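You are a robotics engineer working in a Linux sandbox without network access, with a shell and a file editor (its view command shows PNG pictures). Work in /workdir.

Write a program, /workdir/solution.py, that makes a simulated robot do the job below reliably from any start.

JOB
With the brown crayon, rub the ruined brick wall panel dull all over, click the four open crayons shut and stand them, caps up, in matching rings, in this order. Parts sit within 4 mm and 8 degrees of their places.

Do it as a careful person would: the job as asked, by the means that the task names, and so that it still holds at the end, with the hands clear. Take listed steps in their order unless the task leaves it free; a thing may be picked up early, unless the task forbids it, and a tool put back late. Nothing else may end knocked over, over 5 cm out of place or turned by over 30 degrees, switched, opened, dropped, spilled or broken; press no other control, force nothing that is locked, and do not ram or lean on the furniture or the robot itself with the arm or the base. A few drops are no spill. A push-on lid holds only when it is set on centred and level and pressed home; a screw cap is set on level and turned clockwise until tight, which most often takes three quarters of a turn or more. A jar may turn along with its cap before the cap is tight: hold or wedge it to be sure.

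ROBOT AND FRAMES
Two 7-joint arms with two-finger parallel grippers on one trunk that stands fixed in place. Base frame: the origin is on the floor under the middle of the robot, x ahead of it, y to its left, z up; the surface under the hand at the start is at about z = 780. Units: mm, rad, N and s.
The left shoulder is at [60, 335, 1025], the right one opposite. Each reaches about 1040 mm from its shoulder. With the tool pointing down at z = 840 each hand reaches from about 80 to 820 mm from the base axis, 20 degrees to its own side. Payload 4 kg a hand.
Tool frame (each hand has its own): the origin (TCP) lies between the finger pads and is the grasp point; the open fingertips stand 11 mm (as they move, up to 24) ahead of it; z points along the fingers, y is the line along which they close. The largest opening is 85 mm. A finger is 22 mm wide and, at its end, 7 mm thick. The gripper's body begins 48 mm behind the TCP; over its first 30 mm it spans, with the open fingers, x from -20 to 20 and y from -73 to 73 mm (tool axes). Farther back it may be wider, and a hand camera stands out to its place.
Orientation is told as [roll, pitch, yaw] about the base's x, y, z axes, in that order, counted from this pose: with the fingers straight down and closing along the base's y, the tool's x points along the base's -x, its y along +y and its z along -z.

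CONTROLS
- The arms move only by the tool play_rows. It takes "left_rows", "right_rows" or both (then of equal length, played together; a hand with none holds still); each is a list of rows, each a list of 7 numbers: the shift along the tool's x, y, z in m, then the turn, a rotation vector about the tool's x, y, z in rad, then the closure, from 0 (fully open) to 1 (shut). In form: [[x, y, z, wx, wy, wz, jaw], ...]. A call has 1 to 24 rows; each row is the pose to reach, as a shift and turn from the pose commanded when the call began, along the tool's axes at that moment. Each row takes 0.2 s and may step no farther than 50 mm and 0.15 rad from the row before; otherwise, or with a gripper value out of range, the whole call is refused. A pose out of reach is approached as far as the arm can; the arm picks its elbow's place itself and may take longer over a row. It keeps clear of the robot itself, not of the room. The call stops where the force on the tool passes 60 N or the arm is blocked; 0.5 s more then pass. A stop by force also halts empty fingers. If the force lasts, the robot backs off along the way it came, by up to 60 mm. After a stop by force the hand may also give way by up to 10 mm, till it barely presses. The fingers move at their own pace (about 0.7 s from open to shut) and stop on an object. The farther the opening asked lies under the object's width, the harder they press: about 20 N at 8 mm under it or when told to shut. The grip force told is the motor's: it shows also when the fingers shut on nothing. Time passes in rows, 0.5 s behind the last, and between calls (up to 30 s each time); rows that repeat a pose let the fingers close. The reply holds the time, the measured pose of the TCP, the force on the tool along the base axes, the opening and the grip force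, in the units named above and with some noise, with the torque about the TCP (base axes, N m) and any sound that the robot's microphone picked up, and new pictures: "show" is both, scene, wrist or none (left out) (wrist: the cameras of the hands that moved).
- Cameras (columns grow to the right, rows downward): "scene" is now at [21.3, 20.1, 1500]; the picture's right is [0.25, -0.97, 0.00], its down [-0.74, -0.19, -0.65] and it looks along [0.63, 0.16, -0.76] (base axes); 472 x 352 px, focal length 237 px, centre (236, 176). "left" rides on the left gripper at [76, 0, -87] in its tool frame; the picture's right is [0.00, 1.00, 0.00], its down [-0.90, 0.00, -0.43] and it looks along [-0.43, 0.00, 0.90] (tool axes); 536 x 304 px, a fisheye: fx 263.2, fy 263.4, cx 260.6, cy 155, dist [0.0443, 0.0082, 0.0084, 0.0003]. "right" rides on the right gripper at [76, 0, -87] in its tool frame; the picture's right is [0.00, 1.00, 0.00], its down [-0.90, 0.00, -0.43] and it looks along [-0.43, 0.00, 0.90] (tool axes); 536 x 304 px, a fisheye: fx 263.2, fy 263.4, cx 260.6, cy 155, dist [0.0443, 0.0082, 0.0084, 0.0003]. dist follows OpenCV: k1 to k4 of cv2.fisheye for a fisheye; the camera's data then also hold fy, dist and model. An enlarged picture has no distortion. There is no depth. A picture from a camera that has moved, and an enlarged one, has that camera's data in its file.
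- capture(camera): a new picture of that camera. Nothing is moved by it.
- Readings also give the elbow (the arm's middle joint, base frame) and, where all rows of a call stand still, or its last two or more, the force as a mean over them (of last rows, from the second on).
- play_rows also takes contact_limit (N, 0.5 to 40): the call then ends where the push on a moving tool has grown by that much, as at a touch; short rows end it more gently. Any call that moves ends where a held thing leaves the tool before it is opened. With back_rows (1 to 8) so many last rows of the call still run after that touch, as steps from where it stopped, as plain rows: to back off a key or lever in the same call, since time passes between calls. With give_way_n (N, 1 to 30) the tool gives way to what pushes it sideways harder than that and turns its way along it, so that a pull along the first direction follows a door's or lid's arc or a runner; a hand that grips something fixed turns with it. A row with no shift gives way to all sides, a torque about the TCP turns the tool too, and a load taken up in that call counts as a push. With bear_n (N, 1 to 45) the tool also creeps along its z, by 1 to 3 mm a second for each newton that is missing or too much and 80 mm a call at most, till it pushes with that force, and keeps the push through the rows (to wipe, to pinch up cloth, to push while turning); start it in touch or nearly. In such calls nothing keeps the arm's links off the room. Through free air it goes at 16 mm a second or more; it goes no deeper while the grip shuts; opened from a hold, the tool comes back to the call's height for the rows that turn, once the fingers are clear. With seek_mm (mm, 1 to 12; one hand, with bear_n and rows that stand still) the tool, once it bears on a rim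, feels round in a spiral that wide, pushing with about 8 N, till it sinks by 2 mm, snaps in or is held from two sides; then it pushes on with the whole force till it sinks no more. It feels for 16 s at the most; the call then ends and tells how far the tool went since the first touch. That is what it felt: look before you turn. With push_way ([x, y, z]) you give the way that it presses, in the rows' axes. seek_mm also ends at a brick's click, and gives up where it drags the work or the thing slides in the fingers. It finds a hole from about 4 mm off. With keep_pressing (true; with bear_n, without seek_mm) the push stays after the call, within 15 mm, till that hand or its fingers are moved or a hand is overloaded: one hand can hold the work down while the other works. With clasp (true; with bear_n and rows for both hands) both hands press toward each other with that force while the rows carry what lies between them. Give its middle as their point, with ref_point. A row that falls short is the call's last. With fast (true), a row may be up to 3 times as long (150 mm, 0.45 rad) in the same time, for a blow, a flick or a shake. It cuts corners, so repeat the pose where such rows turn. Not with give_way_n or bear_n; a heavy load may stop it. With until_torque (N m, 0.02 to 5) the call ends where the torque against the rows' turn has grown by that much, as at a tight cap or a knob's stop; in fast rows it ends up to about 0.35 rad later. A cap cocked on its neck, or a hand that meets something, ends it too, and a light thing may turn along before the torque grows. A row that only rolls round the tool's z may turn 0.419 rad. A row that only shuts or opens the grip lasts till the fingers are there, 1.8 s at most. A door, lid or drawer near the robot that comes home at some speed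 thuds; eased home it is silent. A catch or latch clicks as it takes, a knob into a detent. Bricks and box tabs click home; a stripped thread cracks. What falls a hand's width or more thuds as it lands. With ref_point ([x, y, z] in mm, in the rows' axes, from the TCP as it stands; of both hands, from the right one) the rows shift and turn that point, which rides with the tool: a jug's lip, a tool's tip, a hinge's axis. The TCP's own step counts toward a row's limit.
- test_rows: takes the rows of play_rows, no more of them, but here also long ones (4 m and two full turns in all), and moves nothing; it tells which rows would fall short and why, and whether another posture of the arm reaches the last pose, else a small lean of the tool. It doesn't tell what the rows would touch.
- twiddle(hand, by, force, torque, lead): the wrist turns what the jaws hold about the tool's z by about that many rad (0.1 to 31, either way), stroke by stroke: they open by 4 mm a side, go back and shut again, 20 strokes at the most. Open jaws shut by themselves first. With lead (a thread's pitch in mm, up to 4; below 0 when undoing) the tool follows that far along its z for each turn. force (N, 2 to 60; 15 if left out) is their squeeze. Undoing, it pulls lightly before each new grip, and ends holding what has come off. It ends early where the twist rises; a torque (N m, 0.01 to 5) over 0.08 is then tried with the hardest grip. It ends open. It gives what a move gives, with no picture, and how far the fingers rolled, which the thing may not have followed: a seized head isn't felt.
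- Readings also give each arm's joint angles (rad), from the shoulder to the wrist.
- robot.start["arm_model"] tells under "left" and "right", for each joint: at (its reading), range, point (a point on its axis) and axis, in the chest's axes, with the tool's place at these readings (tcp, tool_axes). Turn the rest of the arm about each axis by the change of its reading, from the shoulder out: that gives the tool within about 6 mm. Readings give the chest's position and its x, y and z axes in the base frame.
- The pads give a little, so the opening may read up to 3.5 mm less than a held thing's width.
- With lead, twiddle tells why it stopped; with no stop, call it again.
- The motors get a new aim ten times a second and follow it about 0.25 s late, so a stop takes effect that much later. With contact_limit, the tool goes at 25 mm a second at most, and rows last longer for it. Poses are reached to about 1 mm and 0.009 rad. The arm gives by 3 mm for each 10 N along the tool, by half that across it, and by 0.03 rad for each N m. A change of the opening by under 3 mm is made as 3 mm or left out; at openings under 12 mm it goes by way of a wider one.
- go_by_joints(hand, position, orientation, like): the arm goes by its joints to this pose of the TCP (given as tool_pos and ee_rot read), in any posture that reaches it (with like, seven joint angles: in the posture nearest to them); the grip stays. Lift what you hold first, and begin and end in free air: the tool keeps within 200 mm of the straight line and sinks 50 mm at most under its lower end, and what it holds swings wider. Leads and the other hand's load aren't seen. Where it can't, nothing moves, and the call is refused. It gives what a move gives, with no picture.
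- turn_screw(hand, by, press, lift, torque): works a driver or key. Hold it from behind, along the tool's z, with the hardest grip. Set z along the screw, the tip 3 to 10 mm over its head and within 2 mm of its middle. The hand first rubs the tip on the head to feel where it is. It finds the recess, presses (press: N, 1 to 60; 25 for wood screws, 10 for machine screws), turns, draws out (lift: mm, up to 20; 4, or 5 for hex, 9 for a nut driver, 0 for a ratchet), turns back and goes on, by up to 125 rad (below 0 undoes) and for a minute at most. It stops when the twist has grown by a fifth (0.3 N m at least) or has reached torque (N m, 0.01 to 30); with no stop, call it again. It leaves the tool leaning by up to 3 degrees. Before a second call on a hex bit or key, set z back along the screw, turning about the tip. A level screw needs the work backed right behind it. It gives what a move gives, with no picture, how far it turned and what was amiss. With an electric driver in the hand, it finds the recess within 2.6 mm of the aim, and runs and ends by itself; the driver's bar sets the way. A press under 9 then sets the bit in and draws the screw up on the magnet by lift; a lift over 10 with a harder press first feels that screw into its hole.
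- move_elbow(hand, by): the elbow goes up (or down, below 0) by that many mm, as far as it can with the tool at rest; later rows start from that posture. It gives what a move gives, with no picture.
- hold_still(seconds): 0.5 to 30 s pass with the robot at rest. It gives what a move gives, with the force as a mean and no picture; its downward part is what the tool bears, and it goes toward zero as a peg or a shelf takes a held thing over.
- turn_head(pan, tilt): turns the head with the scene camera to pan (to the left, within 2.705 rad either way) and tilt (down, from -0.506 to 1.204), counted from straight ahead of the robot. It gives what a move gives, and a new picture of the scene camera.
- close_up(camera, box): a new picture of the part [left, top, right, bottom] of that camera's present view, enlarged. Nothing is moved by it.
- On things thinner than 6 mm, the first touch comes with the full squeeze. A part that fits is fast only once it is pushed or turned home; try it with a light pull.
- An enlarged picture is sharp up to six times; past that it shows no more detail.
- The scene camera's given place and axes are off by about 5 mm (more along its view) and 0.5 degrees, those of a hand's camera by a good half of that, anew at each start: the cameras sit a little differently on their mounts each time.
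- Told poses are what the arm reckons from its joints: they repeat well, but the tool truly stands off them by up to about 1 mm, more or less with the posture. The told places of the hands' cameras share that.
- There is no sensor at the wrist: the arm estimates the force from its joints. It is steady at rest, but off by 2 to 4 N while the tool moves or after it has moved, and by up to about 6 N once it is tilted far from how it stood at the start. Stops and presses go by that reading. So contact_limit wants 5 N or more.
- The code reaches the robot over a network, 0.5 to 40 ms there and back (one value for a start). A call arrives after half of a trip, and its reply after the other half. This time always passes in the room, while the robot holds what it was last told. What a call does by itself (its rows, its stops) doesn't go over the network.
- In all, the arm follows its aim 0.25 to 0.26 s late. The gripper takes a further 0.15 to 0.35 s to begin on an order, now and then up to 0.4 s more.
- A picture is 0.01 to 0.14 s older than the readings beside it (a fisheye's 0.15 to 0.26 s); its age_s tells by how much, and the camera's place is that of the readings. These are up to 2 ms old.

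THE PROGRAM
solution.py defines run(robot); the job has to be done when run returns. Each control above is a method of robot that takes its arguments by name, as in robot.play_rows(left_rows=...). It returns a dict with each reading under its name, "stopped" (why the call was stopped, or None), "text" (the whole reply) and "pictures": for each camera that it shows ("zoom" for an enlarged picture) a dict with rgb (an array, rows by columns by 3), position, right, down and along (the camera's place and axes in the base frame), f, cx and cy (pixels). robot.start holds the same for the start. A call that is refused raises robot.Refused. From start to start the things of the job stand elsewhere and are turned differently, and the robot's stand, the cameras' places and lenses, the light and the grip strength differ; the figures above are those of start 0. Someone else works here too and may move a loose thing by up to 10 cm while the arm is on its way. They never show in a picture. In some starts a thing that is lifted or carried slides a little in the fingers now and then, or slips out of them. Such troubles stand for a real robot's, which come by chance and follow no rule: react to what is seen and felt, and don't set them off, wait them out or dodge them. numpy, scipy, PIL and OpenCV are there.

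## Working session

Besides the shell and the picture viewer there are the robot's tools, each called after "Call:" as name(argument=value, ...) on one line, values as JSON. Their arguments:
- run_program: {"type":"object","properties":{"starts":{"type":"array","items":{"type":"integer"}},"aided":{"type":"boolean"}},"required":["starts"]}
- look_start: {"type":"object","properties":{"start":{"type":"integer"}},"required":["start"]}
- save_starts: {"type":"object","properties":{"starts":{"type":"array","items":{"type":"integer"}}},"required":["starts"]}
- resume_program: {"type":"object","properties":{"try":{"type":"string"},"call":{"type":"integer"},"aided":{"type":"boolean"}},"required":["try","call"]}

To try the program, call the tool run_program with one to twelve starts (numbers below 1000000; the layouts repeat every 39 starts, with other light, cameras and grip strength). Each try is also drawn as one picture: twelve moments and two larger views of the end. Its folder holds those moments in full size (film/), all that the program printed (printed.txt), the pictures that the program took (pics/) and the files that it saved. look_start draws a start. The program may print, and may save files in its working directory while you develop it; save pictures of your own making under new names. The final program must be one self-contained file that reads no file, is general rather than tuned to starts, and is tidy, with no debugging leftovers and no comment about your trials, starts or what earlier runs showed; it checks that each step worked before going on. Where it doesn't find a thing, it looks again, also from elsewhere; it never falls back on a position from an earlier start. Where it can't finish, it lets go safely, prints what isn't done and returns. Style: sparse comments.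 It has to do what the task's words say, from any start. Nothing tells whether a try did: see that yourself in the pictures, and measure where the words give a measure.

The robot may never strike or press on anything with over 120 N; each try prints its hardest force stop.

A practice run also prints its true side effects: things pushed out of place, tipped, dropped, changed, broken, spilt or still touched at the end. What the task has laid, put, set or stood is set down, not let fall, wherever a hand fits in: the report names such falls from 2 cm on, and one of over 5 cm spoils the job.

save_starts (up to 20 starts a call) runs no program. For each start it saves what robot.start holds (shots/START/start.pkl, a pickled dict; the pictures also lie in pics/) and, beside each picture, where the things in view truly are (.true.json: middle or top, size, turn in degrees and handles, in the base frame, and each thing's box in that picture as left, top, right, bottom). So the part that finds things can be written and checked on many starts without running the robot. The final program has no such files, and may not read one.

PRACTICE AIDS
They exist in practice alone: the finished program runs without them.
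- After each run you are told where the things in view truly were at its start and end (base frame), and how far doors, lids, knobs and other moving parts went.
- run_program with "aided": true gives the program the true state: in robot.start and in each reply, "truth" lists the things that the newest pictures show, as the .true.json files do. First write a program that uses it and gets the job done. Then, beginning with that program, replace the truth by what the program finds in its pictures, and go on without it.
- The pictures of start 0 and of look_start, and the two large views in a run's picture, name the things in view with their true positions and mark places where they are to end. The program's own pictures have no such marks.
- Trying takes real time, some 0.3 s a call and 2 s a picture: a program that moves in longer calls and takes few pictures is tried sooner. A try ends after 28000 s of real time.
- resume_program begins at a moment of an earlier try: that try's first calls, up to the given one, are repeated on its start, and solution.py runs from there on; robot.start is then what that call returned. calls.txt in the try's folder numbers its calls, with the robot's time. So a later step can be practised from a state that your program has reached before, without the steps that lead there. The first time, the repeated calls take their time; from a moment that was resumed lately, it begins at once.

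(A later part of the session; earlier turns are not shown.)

Call:
run_program(starts=[114,119,122,123,125,126,127,128,129,130,131,135], aided=true)

```text
start 114: the program ran to its end; ended at 1484 s after 824 calls; force stops 0; side effects: none; picture: runs/033_start114/film.png
truly, at the start (base frame, mm): brown crayon middle [529.0, -104.0, 794.0], turned -128.0 degrees; ruined brick wall panel middle [664.0, -45.0, 790.0], turned -104.0 degrees; crayon stand middle [660.0, 195.0, 810.0], turned -90.0 degrees; red crayon middle [555.0, 165.0, 794.0], turned 0.0 degrees; green crayon middle [500.0, 165.0, 794.0], turned 0.0 degrees; yellow crayon middle [775.0, -170.0, 794.0], turned 0.0 degrees; red crayon cap middle [630.0, 90.0, 794.0], turned 90.0 degrees; brown crayon cap middle [630.0, -190.0, 806.0], turned -90.0 degrees; green crayon cap middle [515.0, 40.0, 794.0], turned 90.0 degrees; yellow crayon cap middle [700.0, -160.0, 794.0], turned 90.0 degrees; green crayon stick middle [500.0, 126.0, 794.0], slid to 14.0 (shut 0.0, open 28.0); brown crayon twist knob middle [497.0, -144.0, 794.0], turned to 1260.0 degrees (shut 0.0, open 1260.0); red crayon stick middle [555.0, 126.0, 794.0], slid to 14.0 (shut 0.0, open 28.0); green crayon twist knob middle [500.0, 217.0, 794.0], turned to 630.0 degrees (shut 0.0, open 1260.0); red crayon twist knob middle [555.0, 217.0, 794.0], turned to 630.0 degrees (shut 0.0, open 1260.0); brown crayon stick middle [563.0, -62.0, 794.0], slid to 28.0 (shut 0.0, open 28.0)
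truly, at the end (base frame, mm): brown crayon middle [634.0, 172.0, 856.0], turned 6.0 degrees; ruined brick wall panel middle [664.0, -45.0, 790.0], turned -104.0 degrees; crayon stand middle [660.0, 196.0, 810.0], turned -91.0 degrees; red crayon middle [635.0, 221.0, 856.0], turned 97.0 degrees; green crayon middle [685.0, 221.0, 856.0], turned 93.0 degrees; yellow crayon middle [684.0, 171.0, 856.0], turned 65.0 degrees; red crayon cap middle [635.0, 221.0, 911.0], turned -105.0 degrees; brown crayon cap middle [634.0, 172.0, 911.0], turned 42.0 degrees; green crayon cap middle [685.0, 221.0, 911.0], turned -106.0 degrees; yellow crayon cap middle [684.0, 171.0, 911.0], turned 152.0 degrees; wet paste panel middle [520.0, -325.0, 782.0], turned -96.0 degrees; heat tool switch middle [595.0, -541.0, 840.0], slid to 0.0 (shut 0.0, open 14.0); heat tool middle [599.0, -524.0, 807.0], turned -102.0 degrees; red crayon stick middle [635.0, 221.0, 895.0], slid to 14.0 (shut 0.0, open 28.0); glazed brick panel middle [525.0, 330.0, 782.0], turned -85.0 degrees; brown crayon stick middle [634.0, 172.0, 909.0], slid to 27.6 (shut 0.0, open 28.0)
truly, parts that move: green crayon stick slides from 0 (shut) to 28 (open) mm: 14 at the start, 14 to 14 on the way, 14 at the end; brown crayon twist knob turns from 0 (shut) to 1260 (open) degrees: 1260 at the start, 1244 to 1260 on the way, 1244 at the end; red crayon stick slides from 0 (shut) to 28 (open) mm: 14 at the start, 14 to 14 on the way, 14 at the end; green crayon twist knob turns from 0 (shut) to 1260 (open) degrees: 630 at the start, 630 to 630 on the way, 630 at the end; red crayon twist knob turns from 0 (shut) to 1260 (open) degrees: 630 at the start, 630 to 630 on the way, 630 at the end; brown crayon stick slides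 from 0 (shut) to 28 (open) mm: 28 at the start, 27.6 to 28 on the way, 27.6 at the end; heat tool switch slides from 0 (shut) to 14 (open) mm: 0 at the start, 0 to 0 on the way, 0 at the end; yellow crayon twist knob turns from 0 (shut) to 1260 (open) degrees: 630 at the start, 630 to 630 on the way, 630 at the end
Trouble: the yellow cap slipped out of the fingers.
Trouble: the green cap slipped out of the fingers.
Done.

start 119: the program ran to its end; ended at 1501 s after 827 calls; force stops 0; side effects: none; picture: runs/033_start119/film.png
truly, at the start (base frame, mm): brown crayon middle [579.0, -204.0, 794.0], turned -128.0 degrees; ruined brick wall panel middle [713.0, -145.0, 790.0], turned -104.0 degrees; crayon stand middle [710.0, 95.0, 810.0], turned -90.0 degrees; red crayon middle [605.0, 65.0, 794.0], turned 0.0 degrees; green crayon middle [550.0, 65.0, 794.0], turned 0.0 degrees; yellow crayon middle [825.0, -270.0, 794.0], turned 0.0 degrees; red crayon cap middle [680.0, -10.0, 794.0], turned 90.0 degrees; brown crayon cap middle [680.0, -290.0, 806.0], turned -90.0 degrees; green crayon cap middle [565.0, -60.0, 794.0], turned 90.0 degrees; yellow crayon cap middle [750.0, -260.0, 794.0], turned 90.0 degrees; green crayon twist knob middle [550.0, 117.0, 794.0], turned to 630.0 degrees (shut 0.0, open 1260.0); green crayon stick middle [550.0, 26.0, 794.0], slid to 14.0 (shut 0.0, open 28.0); red crayon twist knob middle [605.0, 117.0, 794.0], turned to 630.0 degrees (shut 0.0, open 1260.0); glazed brick panel middle [575.0, 230.0, 782.0], turned -85.0 degrees; brown crayon twist knob middle [547.0, -244.0, 794.0], turned to 1260.0 degrees (shut 0.0, open 1260.0); backing board middle [670.0, 245.0, 781.0], turned -94.0 degrees
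truly, at the end (base frame, mm): brown crayon middle [685.0, 71.0, 856.0], turned 5.0 degrees; ruined brick wall panel middle [714.0, -145.0, 790.0], turned -104.0 degrees; crayon stand middle [710.0, 96.0, 810.0], turned -90.0 degrees; red crayon middle [686.0, 121.0, 856.0], turned 95.0 degrees; green crayon middle [735.0, 120.0, 856.0], turned 95.0 degrees; yellow crayon middle [735.0, 70.0, 856.0], turned 95.0 degrees; red crayon cap middle [686.0, 121.0, 911.0], turned -105.0 degrees; brown crayon cap middle [685.0, 71.0, 911.0], turned 53.0 degrees; green crayon cap middle [735.0, 120.0, 911.0], turned -106.0 degrees; yellow crayon cap middle [735.0, 70.0, 911.0], turned -108.0 degrees; blank grey board middle [565.0, 380.0, 781.0], turned -93.0 degrees; wet paste panel middle [570.0, -425.0, 782.0], turned -96.0 degrees; glazed brick panel middle [575.0, 230.0, 782.0], turned -85.0 degrees; paste spreader middle [575.0, 500.0, 784.0], turned -12.0 degrees; blank grey board middle [655.0, 385.0, 781.0], turned -86.0 degrees; backing board middle [670.0, 245.0, 781.0], turned -94.0 degrees
truly, parts that move: green crayon twist knob turns from 0 (shut) to 1260 (open) degrees: 630 at the start, 630 to 630 on the way, 630 at the end; green crayon stick slides from 0 (shut) to 28 (open) mm: 14 at the start, 14 to 14 on the way, 14 at the end; red crayon twist knob turns from 0 (shut) to 1260 (open) degrees: 630 at the start, 630 to 630 on the way, 630 at the end; brown crayon twist knob turns from 0 (shut) to 1260 (open) degrees: 1260 at the start, 1240.9 to 1260 on the way, 1240.9 at the end; red crayon stick slides from 0 (shut) to 28 (open) mm: 14 at the start, 14 to 14 on the way, 14 at the end; brown crayon stick slides from 0 (shut) to 28 (open) mm: 28 at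 the start, 27.6 to 28 on the way, 27.6 at the end; white crayon twist knob turns from 0 (shut) to 1260 (open) degrees: 630 at the start, 630 to 630 on the way, 630 at the end; yellow crayon twist knob turns from 0 (shut) to 1260 (open) degrees: 630 at the start, 630 to 630 on the way, 630 at the end
Trouble: the brown crayon slipped out of the fingers.
Trouble: the yellow cap slipped out of the fingers.
Done.

start 122: the program ran to its end; ended at 1442 s after 806 calls; force stops 0; side effects: none; picture: runs/033_start122/film.png
truly, at the start (base frame, mm): brown crayon middle [579.0, -154.0, 794.0], turned -128.0 degrees; ruined brick wall panel middle [713.0, -95.0, 790.0], turned -104.0 degrees; crayon stand middle [710.0, 145.0, 810.0], turned -90.0 degrees; red crayon middle [605.0, 115.0, 794.0], turned 0.0 degrees; green crayon middle [550.0, 115.0, 794.0], turned 0.0 degrees; yellow crayon middle [825.0, -220.0, 794.0], turned 0.0 degrees; red crayon cap middle [680.0, 40.0, 794.0], turned 90.0 degrees; brown crayon cap middle [680.0, -240.0, 806.0], turned -90.0 degrees; green crayon cap middle [565.0, -10.0, 794.0], turned 90.0 degrees; yellow crayon cap middle [750.0, -210.0, 794.0], turned 90.0 degrees; green crayon stick middle [550.0, 76.0, 794.0], slid to 14.0 (shut 0.0, open 28.0); green crayon twist knob middle [550.0, 167.0, 794.0], turned to 630.0 degrees (shut 0.0, open 1260.0); red crayon stick middle [605.0, 76.0, 794.0], slid to 14.0 (shut 0.0, open 28.0); brown crayon twist knob middle [547.0, -194.0, 794.0], turned to 1260.0 degrees (shut 0.0, open 1260.0); red crayon twist knob middle [605.0, 167.0, 794.0], turned to 630.0 degrees (shut 0.0, open 1260.0); wet paste panel middle [570.0, -375.0, 782.0], turned -96.0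 degrees
truly, at the end (base frame, mm): brown crayon middle [685.0, 120.0, 856.0], turned 11.0 degrees; ruined brick wall panel middle [714.0, -96.0, 790.0], turned -104.0 degrees; crayon stand middle [710.0, 145.0, 810.0], turned -90.0 degrees; red crayon middle [686.0, 170.0, 856.0], turned 99.0 degrees; green crayon middle [736.0, 170.0, 856.0], turned 94.0 degrees; yellow crayon middle [736.0, 120.0, 856.0], turned 95.0 degrees; red crayon cap middle [686.0, 170.0, 911.0], turned -103.0 degrees; brown crayon cap middle [685.0, 120.0, 911.0], turned 71.0 degrees; green crayon cap middle [736.0, 170.0, 911.0], turned -108.0 degrees; yellow crayon cap middle [736.0, 120.0, 911.0], turned -106.0 degrees; wet paste panel middle [570.0, -375.0, 782.0], turned -96.0 degrees; glazed brick panel middle [575.0, 280.0, 782.0], turned -85.0 degrees; blank grey board middle [565.0, 430.0, 781.0], turned -93.0 degrees; paste spreader middle [575.0, 550.0, 784.0], turned -12.0 degrees; blank grey board middle [655.0, 435.0, 781.0], turned -86.0 degrees; backing board middle [670.0, 295.0, 781.0], turned -94.0 degrees
truly, parts that move: green crayon stick slides from 0 (shut) to 28 (open) mm: 14 at the start, 14 to 14 on the way, 14 at the end; green crayon twist knob turns from 0 (shut) to 1260 (open) degrees: 630 at the start, 630 to 630 on the way, 630 at the end; red crayon stick slides from 0 (shut) to 28 (open) mm: 14 at the start, 14 to 14 on the way, 14 at the end; brown crayon twist knob turns from 0 (shut) to 1260 (open) degrees: 1260 at the start, 1254.3 to 1260 on the way, 1254.3 at the end; red crayon twist knob turns from 0 (shut) to 1260 (open) degrees: 630 at the start, 630 to 630 on the way, 630 at the end; brown crayon stick slides from 0 (shut) to 28 (open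) mm: 28 at the start, 27.9 to 28 on the way, 27.9 at the end; yellow crayon twist knob turns from 0 (shut) to 1260 (open) degrees: 630 at the start, 630 to 630 on the way, 630 at the end; yellow crayon stick slides from 0 (shut) to 28 (open) mm: 14 at the start, 14 to 14 on the way, 14 at the end
Trouble: the brown crayon slipped out of the fingers.
Trouble: the brown cap slipped out of the fingers.
Done.

start 123: the program ran to its end; ended at 1828 s after 1059 calls; force stops 0; side effects: none; picture: runs/033_start123/film.png
truly, at the start (base frame, mm): brown crayon middle [579.0, -104.0, 794.0], turned -128.0 degrees; ruined brick wall panel middle [714.0, -45.0, 790.0], turned -104.0 degrees; crayon stand middle [710.0, 195.0, 810.0], turned -90.0 degrees; red crayon middle [605.0, 165.0, 794.0], turned 0.0 degrees; green crayon middle [550.0, 165.0, 794.0], turned 0.0 degrees; yellow crayon middle [825.0, -170.0, 794.0], turned 0.0 degrees; red crayon cap middle [680.0, 90.0, 794.0], turned 90.0 degrees; brown crayon cap middle [680.0, -190.0, 806.0], turned -90.0 degrees; green crayon cap middle [565.0, 40.0, 794.0], turned 90.0 degrees; yellow crayon cap middle [750.0, -160.0, 794.0], turned 90.0 degrees; brown crayon twist knob middle [547.0, -144.0, 794.0], turned to 1260.0 degrees (shut 0.0, open 1260.0); wet paste panel middle [570.0, -325.0, 782.0], turned -96.0 degrees; brown crayon stick middle [613.0, -62.0, 794.0], slid to 28.0 (shut 0.0, open 28.0); green crayon stick middle [550.0, 126.0, 794.0], slid to 14.0 (shut 0.0, open 28.0); green crayon twist knob middle [550.0, 217.0, 794.0], turned to 630.0 degrees (shut 0.0, open 1260.0); red crayon stick middle [605.0, 126.0, 794.0], slid to 14.0 (shut 0.0, open 28.0)
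truly, at the end (base frame, mm): brown crayon middle [685.0, 170.0, 856.0], turned 3.0 degrees; ruined brick wall panel middle [714.0, -46.0, 790.0], turned -104.0 degrees; crayon stand middle [710.0, 195.0, 810.0], turned -90.0 degrees; red crayon middle [686.0, 220.0, 856.0], turned 94.0 degrees; green crayon middle [735.0, 220.0, 856.0], turned 94.0 degrees; yellow crayon middle [735.0, 170.0, 856.0], turned 35.0 degrees; red crayon cap middle [686.0, 220.0, 911.0], turned -106.0 degrees; brown crayon cap middle [685.0, 170.0, 911.0], turned -175.0 degrees; green crayon cap middle [735.0, 220.0, 911.0], turned -107.0 degrees; yellow crayon cap middle [735.0, 170.0, 911.0], turned -104.0 degrees; wet paste panel middle [570.0, -325.0, 782.0], turned -96.0 degrees; glazed brick panel middle [575.0, 330.0, 782.0], turned -85.0 degrees; heat tool switch middle [645.0, -541.0, 840.0], slid to 0.0 (shut 0.0, open 14.0); heat tool middle [649.0, -524.0, 807.0], turned -102.0 degrees; blank grey board middle [565.0, 480.0, 781.0], turned -93.0 degrees; backing board middle [670.0, 345.0, 781.0], turned -94.0 degrees
truly, parts that move: brown crayon twist knob turns from 0 (shut) to 1260 (open) degrees: 1260 at the start, 1243.7 to 1260 on the way, 1243.8 at the end; brown crayon stick slides from 0 (shut) to 28 (open) mm: 28 at the start, 27.6 to 28 on the way, 27.6 at the end; green crayon stick slides from 0 (shut) to 28 (open) mm: 14 at the start, 14 to 14 on the way, 14 at the end; green crayon twist knob turns from 0 (shut) to 1260 (open) degrees: 630 at the start, 630 to 630 on the way, 630 at the end; red crayon stick slides from 0 (shut) to 28 (open) mm: 14 at the start, 14 to 14 on the way, 14 at the end; heat tool switch slides from 0 (shut) to 14 (open) mm: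 0 at the start, 0 to 0 on the way, 0 at the end; red crayon twist knob turns from 0 (shut) to 1260 (open) degrees: 630 at the start, 630 to 630 on the way, 630 at the end; yellow crayon twist knob turns from 0 (shut) to 1260 (open) degrees: 630 at the start, 630 to 630 on the way, 630 at the end
Trouble: the brown cap slipped out of the fingers.
Trouble: the yellow crayon slipped out of the fingers.
Trouble: the yellow cap is not seen as it should be in the fingers.
Trouble: the yellow ring is not where it was.
Trouble: the yellow ring is not where it was.
Trouble: the yellow ring is not where it was.
Trouble: the yellow ring is not where it was.
Done.

start 125: the program ran to its end; ended at 1444 s after 792 calls; force stops 0; side effects: none; picture: runs/033_start125/film.png
truly, at the start (base frame, mm): brown crayon middle [530.0, -3.0, 794.0], turned -128.0 degrees; ruined brick wall panel middle [664.0, 55.0, 790.0], turned -104.0 degrees; crayon stand middle [660.0, 295.0, 810.0], turned -90.0 degrees; red crayon middle [555.0, 265.0, 794.0], turned 0.0 degrees; green crayon middle [500.0, 265.0, 794.0], turned 0.0 degrees; yellow crayon middle [775.0, -70.0, 794.0], turned 0.0 degrees; red crayon cap middle [630.0, 190.0, 794.0], turned 90.0 degrees; brown crayon cap middle [630.0, -90.0, 806.0], turned -90.0 degrees; green crayon cap middle [515.0, 140.0, 794.0], turned 90.0 degrees; yellow crayon cap middle [700.0, -60.0, 794.0], turned 90.0 degrees; brown crayon twist knob middle [497.0, -44.0, 794.0], turned to 1260.0 degrees (shut 0.0, open 1260.0); wet paste panel middle [520.0, -225.0, 782.0], turned -96.0 degrees; brown crayon stick middle [563.0, 38.0, 794.0], slid to 28.0 (shut 0.0, open 28.0); green crayon stick middle [500.0,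 226.0, 794.0], slid to 14.0 (shut 0.0, open 28.0); green crayon twist knob middle [500.0, 317.0, 794.0], turned to 630.0 degrees (shut 0.0, open 1260.0); red crayon stick middle [555.0, 226.0, 794.0], slid to 14.0 (shut 0.0, open 28.0)
truly, at the end (base frame, mm): brown crayon middle [635.0, 270.0, 856.0], turned 3.0 degrees; ruined brick wall panel middle [664.0, 55.0, 790.0], turned -104.0 degrees; crayon stand middle [660.0, 295.0, 810.0], turned -90.0 degrees; red crayon middle [635.0, 320.0, 856.0], turned 93.0 degrees; green crayon middle [685.0, 320.0, 856.0], turned 94.0 degrees; yellow crayon middle [685.0, 270.0, 856.0], turned 95.0 degrees; red crayon cap middle [635.0, 320.0, 911.0], turned -106.0 degrees; brown crayon cap middle [635.0, 270.0, 911.0], turned 27.0 degrees; green crayon cap middle [685.0, 320.0, 911.0], turned -107.0 degrees; yellow crayon cap middle [685.0, 270.0, 911.0], turned -105.0 degrees; wet paste panel middle [520.0, -225.0, 782.0], turned -96.0 degrees; heat tool switch middle [596.0, -441.0, 840.0], slid to 0.0 (shut 0.0, open 14.0); heat tool middle [599.0, -424.0, 807.0], turned -102.0 degrees; red crayon stick middle [635.0, 320.0, 895.0], slid to 14.0 (shut 0.0, open 28.0); glazed brick panel middle [525.0, 430.0, 782.0], turned -85.0 degrees; green crayon stick middle [685.0, 320.0, 895.0], slid to 14.0 (shut 0.0, open 28.0)
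truly, parts that move: brown crayon twist knob turns from 0 (shut) to 1260 (open) degrees: 1260 at the start, 1240.8 to 1260 on the way, 1240.8 at the end; brown crayon stick slides from 0 (shut) to 28 (open) mm: 28 at the start, 27.6 to 28 on the way, 27.6 at the end; green crayon stick slides from 0 (shut) to 28 (open) mm: 14 at the start, 14 to 14 on the way, 14 at the end; green crayon twist knob turns from 0 (shut) to 1260 (open) degrees: 630 at the start, 630 to 630 on the way, 630 at the end; red crayon stick slides from 0 (shut) to 28 (open) mm: 14 at the start, 14 to 14 on the way, 14 at the end; red crayon twist knob turns from 0 (shut) to 1260 (open) degrees: 630 at the start, 630 to 630.1 on the way, 630.1 at the end; heat tool switch slides from 0 (shut) to 14 (open) mm: 0 at the start, 0 to 0 on the way, 0 at the end; yellow crayon twist knob turns from 0 (shut) to 1260 (open) degrees: 630 at the start, 630 to 630 on the way, 630 at the end
Trouble: the brown crayon slipped out of the fingers.
Trouble: the yellow crayon slipped out of the fingers.
Done.

start 126: the program ran to its end; ended at 1470 s after 815 calls; force stops 0; side effects: none; picture: runs/033_start126/film.png
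truly, at the start (base frame, mm): brown crayon middle [530.0, -53.0, 794.0], turned -128.0 degrees; ruined brick wall panel middle [664.0, 5.0, 790.0], turned -104.0 degrees; crayon stand middle [660.0, 245.0, 810.0], turned -90.0 degrees; red crayon middle [555.0, 215.0, 794.0], turned 0.0 degrees; green crayon middle [500.0, 215.0, 794.0], turned 0.0 degrees; yellow crayon middle [775.0, -120.0, 794.0], turned 0.0 degrees; red crayon cap middle [630.0, 140.0, 794.0], turned 90.0 degrees; brown crayon cap middle [630.0, -140.0, 806.0], turned -90.0 degrees; green crayon cap middle [515.0, 90.0, 794.0], turned 90.0 degrees; yellow crayon cap middle [700.0, -110.0, 794.0], turned 90.0 degrees; green crayon twist knob middle [500.0, 267.0, 794.0], turned to 630.0 degrees (shut 0.0, open 1260.0); green crayon stick middle [500.0, 176.0, 794.0], slid to 14.0 (shut 0.0, open 28.0); red crayon twist knob middle [555.0, 267.0, 794.0], turned to 630.0 degrees (shut 0.0, open 1260.0); red crayon stick middle [555.0, 176.0, 794.0], slid to 14.0 (shut 0.0, open 28.0); glazed brick panel middle [525.0, 380.0, 782.0], turned -85.0 degrees; brown crayon twist knob middle [497.0, -94.0, 794.0], turned to 1260.0 degrees (shut 0.0, open 1260.0)
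truly, at the end (base frame, mm): brown crayon middle [636.0, 220.0, 856.0], turned 5.0 degrees; ruined brick wall panel middle [664.0, 5.0, 790.0], turned -104.0 degrees; crayon stand middle [660.0, 245.0, 810.0], turned -89.0 degrees; red crayon middle [635.0, 269.0, 856.0], turned 94.0 degrees; green crayon middle [684.0, 270.0, 856.0], turned 96.0 degrees; yellow crayon middle [686.0, 220.0, 856.0], turned 127.0 degrees; red crayon cap middle [635.0, 269.0, 911.0], turned -106.0 degrees; brown crayon cap middle [636.0, 220.0, 911.0], turned -143.0 degrees; green crayon cap middle [684.0, 270.0, 911.0], turned -103.0 degrees; yellow crayon cap middle [686.0, 220.0, 911.0], turned -96.0 degrees; wet paste panel middle [520.0, -275.0, 782.0], turned -96.0 degrees; heat tool switch middle [596.0, -491.0, 840.0], slid to 0.0 (shut 0.0, open 14.0); heat tool middle [599.0, -474.0, 807.0], turned -102.0 degrees; brown crayon stick middle [636.0, 220.0, 909.0], slid to 27.8 (shut 0.0, open 28.0); glazed brick panel middle [525.0, 380.0, 782.0], turned -85.0 degrees; green crayon stick middle [684.0, 270.0, 895.0], slid to 14.0 (shut 0.0, open 28.0)
truly, parts that move: green crayon twist knob turns from 0 (shut) to 1260 (open) degrees: 630 at the start, 630 to 630 on the way, 630 at the end; green crayon stick slides from 0 (shut) to 28 (open) mm: 14 at the start, 14 to 14 on the way, 14 at the end; red crayon twist knob turns from 0 (shut) to 1260 (open) degrees: 630 at the start, 629.6 to 630 on the way, 629.6 at the end; red crayon stick slides from 0 (shut) to 28 (open) mm: 14 at the start, 14 to 14 on the way, 14 at the end; brown crayon twist knob turns from 0 (shut) to 1260 (open) degrees: 1260 at the start, 1249 to 1260 on the way, 1249 at the end; heat tool switch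 slides from 0 (shut) to 14 (open) mm: 0 at the start, 0 to 0 on the way, 0 at the end; brown crayon stick slides from 0 (shut) to 28 (open) mm: 28 at the start, 27.7 to 28 on the way, 27.8 at the end; yellow crayon twist knob turns from 0 (shut) to 1260 (open) degrees: 630 at the start, 630 to 630 on the way, 630 at the end
Trouble: the brown cap slipped out of the fingers.
Trouble: the green cap slipped out of the fingers.
Done.

start 127: the program ran to its end; ended at 1487 s after 808 calls; force stops 0; side effects: none; picture: runs/033_start127/film.png
truly, at the start (base frame, mm): brown crayon middle [580.0, -203.0, 794.0], turned -128.0 degrees; ruined brick wall panel middle [714.0, -145.0, 790.0], turned -104.0 degrees; crayon stand middle [710.0, 95.0, 810.0], turned -90.0 degrees; red crayon middle [605.0, 65.0, 794.0], turned 0.0 degrees; green crayon middle [550.0, 65.0, 794.0], turned 0.0 degrees; yellow crayon middle [825.0, -270.0, 794.0], turned 0.0 degrees; red crayon cap middle [680.0, -10.0, 794.0], turned 90.0 degrees; brown crayon cap middle [680.0, -290.0, 806.0], turned -90.0 degrees; green crayon cap middle [565.0, -60.0, 794.0], turned 90.0 degrees; yellow crayon cap middle [750.0, -260.0, 794.0], turned 90.0 degrees; green crayon stick middle [550.0, 26.0, 794.0], slid to 14.0 (shut 0.0, open 28.0); green crayon twist knob middle [550.0, 117.0, 794.0], turned to 630.0 degrees (shut 0.0, open 1260.0); wet paste panel middle [570.0, -425.0, 782.0], turned -96.0 degrees; brown crayon twist knob middle [547.0, -244.0, 794.0], turned to 1260.0 degrees (shut 0.0, open 1260.0); red crayon stick middle [605.0, 26.0, 794.0], slid to 14.0 (shut 0.0, open 28.0); red crayon twist knob middle [605.0, 117.0, 794.0], turned to 630.0 degrees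 (shut 0.0, open 1260.0)
truly, at the end (base frame, mm): brown crayon middle [686.0, 70.0, 856.0], turned -68.0 degrees; ruined brick wall panel middle [714.0, -144.0, 790.0], turned -104.0 degrees; crayon stand middle [710.0, 95.0, 810.0], turned -90.0 degrees; red crayon middle [685.0, 119.0, 856.0], turned 95.0 degrees; green crayon middle [735.0, 120.0, 856.0], turned 98.0 degrees; yellow crayon middle [735.0, 70.0, 856.0], turned 71.0 degrees; red crayon cap middle [685.0, 119.0, 911.0], turned 36.0 degrees; brown crayon cap middle [686.0, 70.0, 911.0], turned 50.0 degrees; green crayon cap middle [735.0, 120.0, 911.0], turned -98.0 degrees; yellow crayon cap middle [735.0, 70.0, 911.0], turned -85.0 degrees; wet paste panel middle [570.0, -425.0, 782.0], turned -96.0 degrees; blank grey board middle [565.0, 380.0, 781.0], turned -93.0 degrees; glazed brick panel middle [575.0, 230.0, 782.0], turned -85.0 degrees; paste spreader middle [575.0, 500.0, 784.0], turned -12.0 degrees; blank grey board middle [655.0, 385.0, 781.0], turned -86.0 degrees; red crayon stick middle [685.0, 119.0, 895.0], slid to 14.0 (shut 0.0, open 28.0)
truly, parts that move: green crayon stick slides from 0 (shut) to 28 (open) mm: 14 at the start, 14 to 14 on the way, 14 at the end; green crayon twist knob turns from 0 (shut) to 1260 (open) degrees: 630 at the start, 630 to 630 on the way, 630 at the end; brown crayon twist knob turns from 0 (shut) to 1260 (open) degrees: 1260 at the start, 1247.6 to 1260 on the way, 1247.6 at the end; red crayon stick slides from 0 (shut) to 28 (open) mm: 14 at the start, 14 to 14 on the way, 14 at the end; red crayon twist knob turns from 0 (shut) to 1260 (open) degrees: 630 at the start, 630 to 630 on the way, 630 at the end; brown crayon stick slides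 from 0 (shut) to 28 (open) mm: 28 at the start, 27.7 to 28 on the way, 27.7 at the end; white crayon twist knob turns from 0 (shut) to 1260 (open) degrees: 630 at the start, 630 to 630 on the way, 630 at the end; yellow crayon twist knob turns from 0 (shut) to 1260 (open) degrees: 630 at the start, 630 to 630 on the way, 630 at the end
Trouble: the brown crayon slipped out of the fingers.
Trouble: the red cap slipped out of the fingers.
Done.

start 128: the program ran to its end; ended at 1453 s after 810 calls; force stops 0; side effects: none; picture: runs/033_start128/film.png
truly, at the start (base frame, mm): brown crayon middle [529.0, -154.0, 794.0], turned -128.0 degrees; ruined brick wall panel middle [663.0, -95.0, 790.0], turned -104.0 degrees; crayon stand middle [660.0, 145.0, 810.0], turned -90.0 degrees; red crayon middle [555.0, 115.0, 794.0], turned 0.0 degrees; green crayon middle [500.0, 115.0, 794.0], turned 0.0 degrees; yellow crayon middle [775.0, -220.0, 794.0], turned 0.0 degrees; red crayon cap middle [630.0, 40.0, 794.0], turned 90.0 degrees; brown crayon cap middle [630.0, -240.0, 806.0], turned -90.0 degrees; green crayon cap middle [515.0, -10.0, 794.0], turned 90.0 degrees; yellow crayon cap middle [700.0, -210.0, 794.0], turned 90.0 degrees; green crayon stick middle [500.0, 76.0, 794.0], slid to 14.0 (shut 0.0, open 28.0); green crayon twist knob middle [500.0, 167.0, 794.0], turned to 630.0 degrees (shut 0.0, open 1260.0); wet paste panel middle [520.0, -375.0, 782.0], turned -96.0 degrees; brown crayon twist knob middle [497.0, -194.0, 794.0], turned to 1260.0 degrees (shut 0.0, open 1260.0); red crayon stick middle [555.0, 76.0, 794.0], slid to 14.0 (shut 0.0, open 28.0); red crayon twist knob middle [555.0, 167.0, 794.0], turned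 to 630.0 degrees (shut 0.0, open 1260.0)
truly, at the end (base frame, mm): brown crayon middle [635.0, 121.0, 856.0], turned 2.0 degrees; ruined brick wall panel middle [664.0, -95.0, 790.0], turned -104.0 degrees; crayon stand middle [661.0, 146.0, 810.0], turned -90.0 degrees; red crayon middle [635.0, 171.0, 856.0], turned 97.0 degrees; green crayon middle [685.0, 171.0, 856.0], turned 95.0 degrees; yellow crayon middle [685.0, 121.0, 856.0], turned 33.0 degrees; red crayon cap middle [635.0, 171.0, 911.0], turned -105.0 degrees; brown crayon cap middle [635.0, 121.0, 911.0], turned 53.0 degrees; green crayon cap middle [685.0, 171.0, 911.0], turned -103.0 degrees; yellow crayon cap middle [685.0, 121.0, 911.0], turned -106.0 degrees; wet paste panel middle [520.0, -375.0, 782.0], turned -96.0 degrees; glazed brick panel middle [525.0, 280.0, 782.0], turned -85.0 degrees; blank grey board middle [515.0, 430.0, 781.0], turned -93.0 degrees; red crayon stick middle [635.0, 171.0, 895.0], slid to 14.0 (shut 0.0, open 28.0); heat tool switch middle [595.0, -591.0, 840.0], slid to 0.0 (shut 0.0, open 14.0); heat tool middle [599.0, -574.0, 807.0], turned -102.0 degrees
truly, parts that move: green crayon stick slides from 0 (shut) to 28 (open) mm: 14 at the start, 14 to 14 on the way, 14 at the end; green crayon twist knob turns from 0 (shut) to 1260 (open) degrees: 630 at the start, 630 to 630 on the way, 630 at the end; brown crayon twist knob turns from 0 (shut) to 1260 (open) degrees: 1260 at the start, 1243.5 to 1260 on the way, 1243.5 at the end; red crayon stick slides from 0 (shut) to 28 (open) mm: 14 at the start, 14 to 14 on the way, 14 at the end; red crayon twist knob turns from 0 (shut) to 1260 (open) degrees: 630 at the start, 630 to 630 on the way, 630 at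 the end; brown crayon stick slides from 0 (shut) to 28 (open) mm: 28 at the start, 27.6 to 28 on the way, 27.6 at the end; yellow crayon twist knob turns from 0 (shut) to 1260 (open) degrees: 630 at the start, 630 to 630 on the way, 630 at the end; yellow crayon stick slides from 0 (shut) to 28 (open) mm: 14 at the start, 14 to 14 on the way, 14 at the end
Trouble: the brown cap slipped out of the fingers.
Trouble: the brown crayon slipped out of the fingers.
Done.

start 129: the program ran to its end; ended at 1593 s after 870 calls; force stops 0; side effects: none; picture: runs/033_start129/film.png
truly, at the start (base frame, mm): brown crayon middle [529.0, -204.0, 794.0], turned -128.0 degrees; ruined brick wall panel middle [663.0, -145.0, 790.0], turned -104.0 degrees; crayon stand middle [660.0, 95.0, 810.0], turned -90.0 degrees; red crayon middle [555.0, 65.0, 794.0], turned 0.0 degrees; green crayon middle [500.0, 65.0, 794.0], turned 0.0 degrees; yellow crayon middle [775.0, -270.0, 794.0], turned 0.0 degrees; red crayon cap middle [630.0, -10.0, 794.0], turned 90.0 degrees; brown crayon cap middle [630.0, -290.0, 806.0], turned -90.0 degrees; green crayon cap middle [515.0, -60.0, 794.0], turned 90.0 degrees; yellow crayon cap middle [700.0, -260.0, 794.0], turned 90.0 degrees; green crayon twist knob middle [500.0, 117.0, 794.0], turned to 630.0 degrees (shut 0.0, open 1260.0); green crayon stick middle [500.0, 26.0, 794.0], slid to 14.0 (shut 0.0, open 28.0); red crayon twist knob middle [555.0, 117.0, 794.0], turned to 630.0 degrees (shut 0.0, open 1260.0); red crayon stick middle [555.0, 26.0, 794.0], slid to 14.0 (shut 0.0, open 28.0); glazed brick panel middle [525.0, 230.0, 782.0], turned -85.0 degrees; brown crayon twist knob middle [497.0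, -244.0, 794.0], turned to 1260.0 degrees (shut 0.0, open 1260.0)
truly, at the end (base frame, mm): brown crayon middle [635.0, 71.0, 856.0], turned -113.0 degrees; ruined brick wall panel middle [664.0, -145.0, 790.0], turned -104.0 degrees; crayon stand middle [660.0, 96.0, 810.0], turned -91.0 degrees; red crayon middle [636.0, 121.0, 856.0], turned 96.0 degrees; green crayon middle [686.0, 120.0, 856.0], turned 93.0 degrees; yellow crayon middle [685.0, 71.0, 856.0], turned 129.0 degrees; red crayon cap middle [636.0, 121.0, 911.0], turned -105.0 degrees; brown crayon cap middle [635.0, 71.0, 911.0], turned 21.0 degrees; green crayon cap middle [686.0, 120.0, 911.0], turned -107.0 degrees; yellow crayon cap middle [685.0, 71.0, 911.0], turned -89.0 degrees; wet paste panel middle [520.0, -425.0, 782.0], turned -96.0 degrees; blank grey board middle [515.0, 380.0, 781.0], turned -93.0 degrees; glazed brick panel middle [525.0, 230.0, 782.0], turned -85.0 degrees; paste spreader middle [525.0, 500.0, 784.0], turned -12.0 degrees; blank grey board middle [605.0, 385.0, 781.0], turned -86.0 degrees; red crayon stick middle [636.0, 121.0, 895.0], slid to 14.0 (shut 0.0, open 28.0)
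truly, parts that move: green crayon twist knob turns from 0 (shut) to 1260 (open) degrees: 630 at the start, 630 to 630 on the way, 630 at the end; green crayon stick slides from 0 (shut) to 28 (open) mm: 14 at the start, 14 to 14 on the way, 14 at the end; red crayon twist knob turns from 0 (shut) to 1260 (open) degrees: 630 at the start, 630 to 630 on the way, 630 at the end; red crayon stick slides from 0 (shut) to 28 (open) mm: 14 at the start, 14 to 14 on the way, 14 at the end; brown crayon twist knob turns from 0 (shut) to 1260 (open) degrees: 1260 at the start, 1250.9 to 1260 on the way, 1250.9 at the end; brown crayon stick slides from 0 (shut) to 28 (open) mm: 28 at the start, 27.8 to 28 on the way, 27.8 at the end; white crayon twist knob turns from 0 (shut) to 1260 (open) degrees: 630 at the start, 630 to 630 on the way, 630 at the end; black crayon twist knob turns from 0 (shut) to 1260 (open) degrees: 630 at the start, 630 to 630 on the way, 630 at the end
Trouble: the brown crayon slipped out of the fingers.
Trouble: the brown cap slipped out of the fingers.
Done.

start 130: the program ran to its end; ended at 549 s after 255 calls; force stops 0; side effects: none; picture: runs/033_start130/film.png
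truly, at the start (base frame, mm): brown crayon middle [579.0, -154.0, 794.0], turned -128.0 degrees; ruined brick wall panel middle [713.0, -95.0, 790.0], turned -104.0 degrees; crayon stand middle [710.0, 145.0, 810.0], turned -90.0 degrees; red crayon middle [605.0, 115.0, 794.0], turned 0.0 degrees; green crayon middle [550.0, 115.0, 794.0], turned 0.0 degrees; yellow crayon middle [825.0, -220.0, 794.0], turned 0.0 degrees; red crayon cap middle [680.0, 40.0, 794.0], turned 90.0 degrees; brown crayon cap middle [680.0, -240.0, 806.0], turned -90.0 degrees; green crayon cap middle [565.0, -10.0, 794.0], turned 90.0 degrees; yellow crayon cap middle [750.0, -210.0, 794.0], turned 90.0 degrees; green crayon twist knob middle [550.0, 167.0, 794.0], turned to 630.0 degrees (shut 0.0, open 1260.0); green crayon stick middle [550.0, 76.0, 794.0], slid to 14.0 (shut 0.0, open 28.0); red crayon twist knob middle [605.0, 167.0, 794.0], turned to 630.0 degrees (shut 0.0, open 1260.0); red crayon stick middle [605.0, 76.0, 794.0], slid to 14.0 (shut 0.0, open 28.0); glazed brick panel middle [575.0, 280.0, 782.0], turned -85.0 degrees; brown crayon twist knob middle [547.0, -194.0, 794.0], turned to 1260.0 degrees (shut 0.0, open 1260.0)
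truly, at the end (base frame, mm): brown crayon middle [374.0, -3.0, 787.0], turned 56.0 degrees; ruined brick wall panel middle [714.0, -95.0, 790.0], turned -104.0 degrees; crayon stand middle [710.0, 145.0, 810.0], turned -90.0 degrees; red crayon middle [605.0, 115.0, 794.0], turned 0.0 degrees; green crayon middle [550.0, 115.0, 794.0], turned 0.0 degrees; yellow crayon middle [825.0, -220.0, 794.0], turned 0.0 degrees; red crayon cap middle [680.0, 40.0, 794.0], turned 90.0 degrees; brown crayon cap middle [680.0, -240.0, 806.0], turned -90.0 degrees; green crayon cap middle [565.0, -10.0, 794.0], turned 90.0 degrees; yellow crayon cap middle [750.0, -210.0, 794.0], turned 90.0 degrees; glazed brick panel middle [575.0, 280.0, 782.0], turned -85.0 degrees; blank grey board middle [565.0, 430.0, 781.0], turned -93.0 degrees; green crayon twist knob middle [550.0, 167.0, 794.0], turned to 630.0 degrees (shut 0.0, open 1260.0); brown crayon stick middle [418.0, -33.0, 787.0], slid to 28.0 (shut 0.0, open 28.0); red crayon twist knob middle [605.0, 167.0, 794.0], turned to 630.0 degrees (shut 0.0, open 1260.0); paste spreader middle [575.0, 550.0, 784.0], turned -12.0 degrees
truly, parts that move: green crayon twist knob turns from 0 (shut) to 1260 (open) degrees: 630 at the start, 630 to 630 on the way, 630 at the end; green crayon stick slides from 0 (shut) to 28 (open) mm: 14 at the start, 14 to 14 on the way, 14 at the end; red crayon twist knob turns from 0 (shut) to 1260 (open) degrees: 630 at the start, 630 to 630 on the way, 630 at the end; red crayon stick slides from 0 (shut) to 28 (open) mm: 14 at the start, 14 to 14 on the way, 14 at the end; brown crayon twist knob turns from 0 (shut) to 1260 (open) degrees: 1260 at the start, 1258.7 to 1260 on the way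, 1258.7 at the end; brown crayon stick slides from 0 (shut) to 28 (open) mm: 28 at the start, 28 to 28 on the way, 28 at the end; yellow crayon twist knob turns from 0 (shut) to 1260 (open) degrees: 630 at the start, 630 to 630 on the way, 630 at the end; yellow crayon stick slides from 0 (shut) to 28 (open) mm: 14 at the start, 14 to 14 on the way, 14 at the end
Trouble: the brown crayon slipped out of the fingers.
Trouble: the brown crayon did not come to lie on the table.
Trouble: the brown crayon did not come to lie on the table.
Trouble: the brown crayon did not come to lie on the table.
Traceback (most recent call last):
  File "solution.py", line 1595, in play
    try: return _play(self, poses, **k)
                ~~~~~^^^^^^^^^^^^^^^^^^
  File "solution.py", line 736, in play
    reply = self.job.call('play_rows', **self.rows(part), **options)
  File "solution.py", line 1583, in call
    if self.readings['clock'] > 2600 or COUNT['look'] > 26 or COUNT['trouble'] > 9: raise SystemExit('dev budget')
                                                                                    ^^^^^^^^^^^^^^^^^^^^^^^^^^^^^^
SystemExit: dev budget

start 131: the program ran to its end; ended at 1653 s after 937 calls; force stops 0; side effects: none; picture: runs/033_start131/film.png
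truly, at the start (base frame, mm): brown crayon middle [579.0, -104.0, 794.0], turned -128.0 degrees; ruined brick wall panel middle [714.0, -45.0, 790.0], turned -104.0 degrees; crayon stand middle [710.0, 195.0, 810.0], turned -90.0 degrees; red crayon middle [605.0, 165.0, 794.0], turned 0.0 degrees; green crayon middle [550.0, 165.0, 794.0], turned 0.0 degrees; yellow crayon middle [825.0, -170.0, 794.0], turned 0.0 degrees; red crayon cap middle [680.0, 90.0, 794.0], turned 90.0 degrees; brown crayon cap middle [680.0, -190.0, 806.0], turned -90.0 degrees; green crayon cap middle [565.0, 40.0, 794.0], turned 90.0 degrees; yellow crayon cap middle [750.0, -160.0, 794.0], turned 90.0 degrees; wet paste panel middle [570.0, -325.0, 782.0], turned -96.0 degrees; brown crayon twist knob middle [547.0, -144.0, 794.0], turned to 1260.0 degrees (shut 0.0, open 1260.0); green crayon twist knob middle [550.0, 217.0, 794.0], turned to 630.0 degrees (shut 0.0, open 1260.0); green crayon stick middle [550.0, 126.0, 794.0], slid to 14.0 (shut 0.0, open 28.0); red crayon twist knob middle [605.0, 217.0, 794.0], turned to 630.0 degrees (shut 0.0, open 1260.0); red crayon stick middle [605.0, 126.0, 794.0], slid to 14.0 (shut 0.0, open 28.0)
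truly, at the end (base frame, mm): brown crayon middle [685.0, 170.0, 856.0], turned 6.0 degrees; ruined brick wall panel middle [729.0, -46.0, 790.0], turned -93.0 degrees; crayon stand middle [710.0, 195.0, 810.0], turned -91.0 degrees; red crayon middle [685.0, 220.0, 856.0], turned 95.0 degrees; green crayon middle [735.0, 219.0, 856.0], turned 95.0 degrees; yellow crayon middle [735.0, 169.0, 856.0], turned 65.0 degrees; red crayon cap middle [685.0, 220.0, 911.0], turned -104.0 degrees; brown crayon cap middle [685.0, 170.0, 911.0], turned 49.0 degrees; green crayon cap middle [735.0, 219.0, 911.0], turned -106.0 degrees; yellow crayon cap middle [735.0, 169.0, 911.0], turned -97.0 degrees; wet paste panel middle [570.0, -325.0, 782.0], turned -96.0 degrees; glazed brick panel middle [575.0, 330.0, 782.0], turned -85.0 degrees; heat tool switch middle [645.0, -541.0, 840.0], slid to 0.0 (shut 0.0, open 14.0); heat tool middle [649.0, -524.0, 807.0], turned -102.0 degrees; red crayon stick middle [685.0, 220.0, 895.0], slid to 14.0 (shut 0.0, open 28.0); blank grey board middle [565.0, 480.0, 781.0], turned -93.0 degrees
truly, parts that move: brown crayon twist knob turns from 0 (shut) to 1260 (open) degrees: 1260 at the start, 1239.6 to 1260 on the way, 1239.6 at the end; green crayon twist knob turns from 0 (shut) to 1260 (open) degrees: 630 at the start, 630 to 630 on the way, 630 at the end; green crayon stick slides from 0 (shut) to 28 (open) mm: 14 at the start, 14 to 14 on the way, 14 at the end; red crayon twist knob turns from 0 (shut) to 1260 (open) degrees: 630 at the start, 630 to 630 on the way, 630 at the end; red crayon stick slides from 0 (shut) to 28 (open) mm: 14 at the start, 14 to 14 on the way, 14 at the end; heat tool switch slides from 0 (shut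) to 14 (open) mm: 0 at the start, 0 to 0 on the way, 0 at the end; brown crayon stick slides from 0 (shut) to 28 (open) mm: 28 at the start, 27.5 to 28 on the way, 27.5 at the end; yellow crayon twist knob turns from 0 (shut) to 1260 (open) degrees: 630 at the start, 630 to 630 on the way, 630 at the end
Trouble: the crayon gave way on the panel.
Trouble: the brown cap slipped out of the fingers.
Trouble: the yellow cap slipped out of the fingers.
Done.

start 135: the program ran to its end; ended at 1456 s after 814 calls; force stops 0; side effects: none; picture: runs/033_start135/film.png
truly, at the start (base frame, mm): brown crayon middle [579.0, -154.0, 794.0], turned -128.0 degrees; ruined brick wall panel middle [713.0, -95.0, 790.0], turned -104.0 degrees; crayon stand middle [710.0, 145.0, 810.0], turned -90.0 degrees; red crayon middle [605.0, 115.0, 794.0], turned 0.0 degrees; green crayon middle [550.0, 115.0, 794.0], turned 0.0 degrees; yellow crayon middle [825.0, -220.0, 794.0], turned 0.0 degrees; red crayon cap middle [680.0, 40.0, 794.0], turned 90.0 degrees; brown crayon cap middle [680.0, -240.0, 806.0], turned -90.0 degrees; green crayon cap middle [565.0, -10.0, 794.0], turned 90.0 degrees; yellow crayon cap middle [750.0, -210.0, 794.0], turned 90.0 degrees; green crayon twist knob middle [550.0, 167.0, 794.0], turned to 630.0 degrees (shut 0.0, open 1260.0); green crayon stick middle [550.0, 76.0, 794.0], slid to 14.0 (shut 0.0, open 28.0); red crayon twist knob middle [605.0, 167.0, 794.0], turned to 630.0 degrees (shut 0.0, open 1260.0); red crayon stick middle [605.0, 76.0, 794.0], slid to 14.0 (shut 0.0, open 28.0); glazed brick panel middle [575.0, 280.0, 782.0], turned -85.0 degrees; brown crayon twist knob middle [547.0, -194.0, 794.0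], turned to 1260.0 degrees (shut 0.0, open 1260.0)
truly, at the end (base frame, mm): brown crayon middle [684.0, 123.0, 856.0], turned 7.0 degrees; ruined brick wall panel middle [714.0, -96.0, 790.0], turned -104.0 degrees; crayon stand middle [710.0, 148.0, 810.0], turned -91.0 degrees; red crayon middle [685.0, 173.0, 856.0], turned 92.0 degrees; green crayon middle [735.0, 172.0, 856.0], turned 90.0 degrees; yellow crayon middle [734.0, 122.0, 856.0], turned 66.0 degrees; red crayon cap middle [685.0, 173.0, 911.0], turned -173.0 degrees; brown crayon cap middle [684.0, 123.0, 911.0], turned 49.0 degrees; green crayon cap middle [735.0, 172.0, 911.0], turned -85.0 degrees; yellow crayon cap middle [734.0, 122.0, 911.0], turned -109.0 degrees; wet paste panel middle [570.0, -375.0, 782.0], turned -96.0 degrees; glazed brick panel middle [575.0, 280.0, 782.0], turned -85.0 degrees; blank grey board middle [565.0, 430.0, 781.0], turned -93.0 degrees; blank grey board middle [655.0, 435.0, 781.0], turned -86.0 degrees; backing board middle [670.0, 295.0, 781.0], turned -94.0 degrees; red crayon stick middle [685.0, 173.0, 895.0], slid to 14.0 (shut 0.0, open 28.0)
truly, parts that move: green crayon twist knob turns from 0 (shut) to 1260 (open) degrees: 630 at the start, 630 to 630 on the way, 630 at the end; green crayon stick slides from 0 (shut) to 28 (open) mm: 14 at the start, 14 to 14 on the way, 14 at the end; red crayon twist knob turns from 0 (shut) to 1260 (open) degrees: 630 at the start, 630 to 630 on the way, 630 at the end; red crayon stick slides from 0 (shut) to 28 (open) mm: 14 at the start, 14 to 14 on the way, 14 at the end; brown crayon twist knob turns from 0 (shut) to 1260 (open) degrees: 1260 at the start, 1239.8 to 1260 on the way, 1239.8 at the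 end; brown crayon stick slides from 0 (shut) to 28 (open) mm: 28 at the start, 27.5 to 28 on the way, 27.6 at the end; yellow crayon twist knob turns from 0 (shut) to 1260 (open) degrees: 630 at the start, 630 to 630 on the way, 630 at the end; yellow crayon stick slides from 0 (shut) to 28 (open) mm: 14 at the start, 14 to 14 on the way, 14 at the end
Trouble: the red cap slipped out of the fingers.
Trouble: the red cap slipped out of the fingers.
Done.
```

```bash
cd /workdir; ls; ls runs | tail -8; wc -l src/*.py solution.py; ls runs/033 | head -30
```

```text
bak
build.sh
dev
pics
runs
shots
solution.py
src
start0
tools
view
033_start125
033_start126
033_start127
033_start128
033_start129
033_start130
033_start131
033_start135
   167 src/a_geometry.py
   409 src/b_vision.py
    98 src/c_things.py
   241 src/d_hand.py
   648 src/e_job.py
  1761 solution.py
  3324 totalls: cannot access 'runs/033': No such file or directory
```

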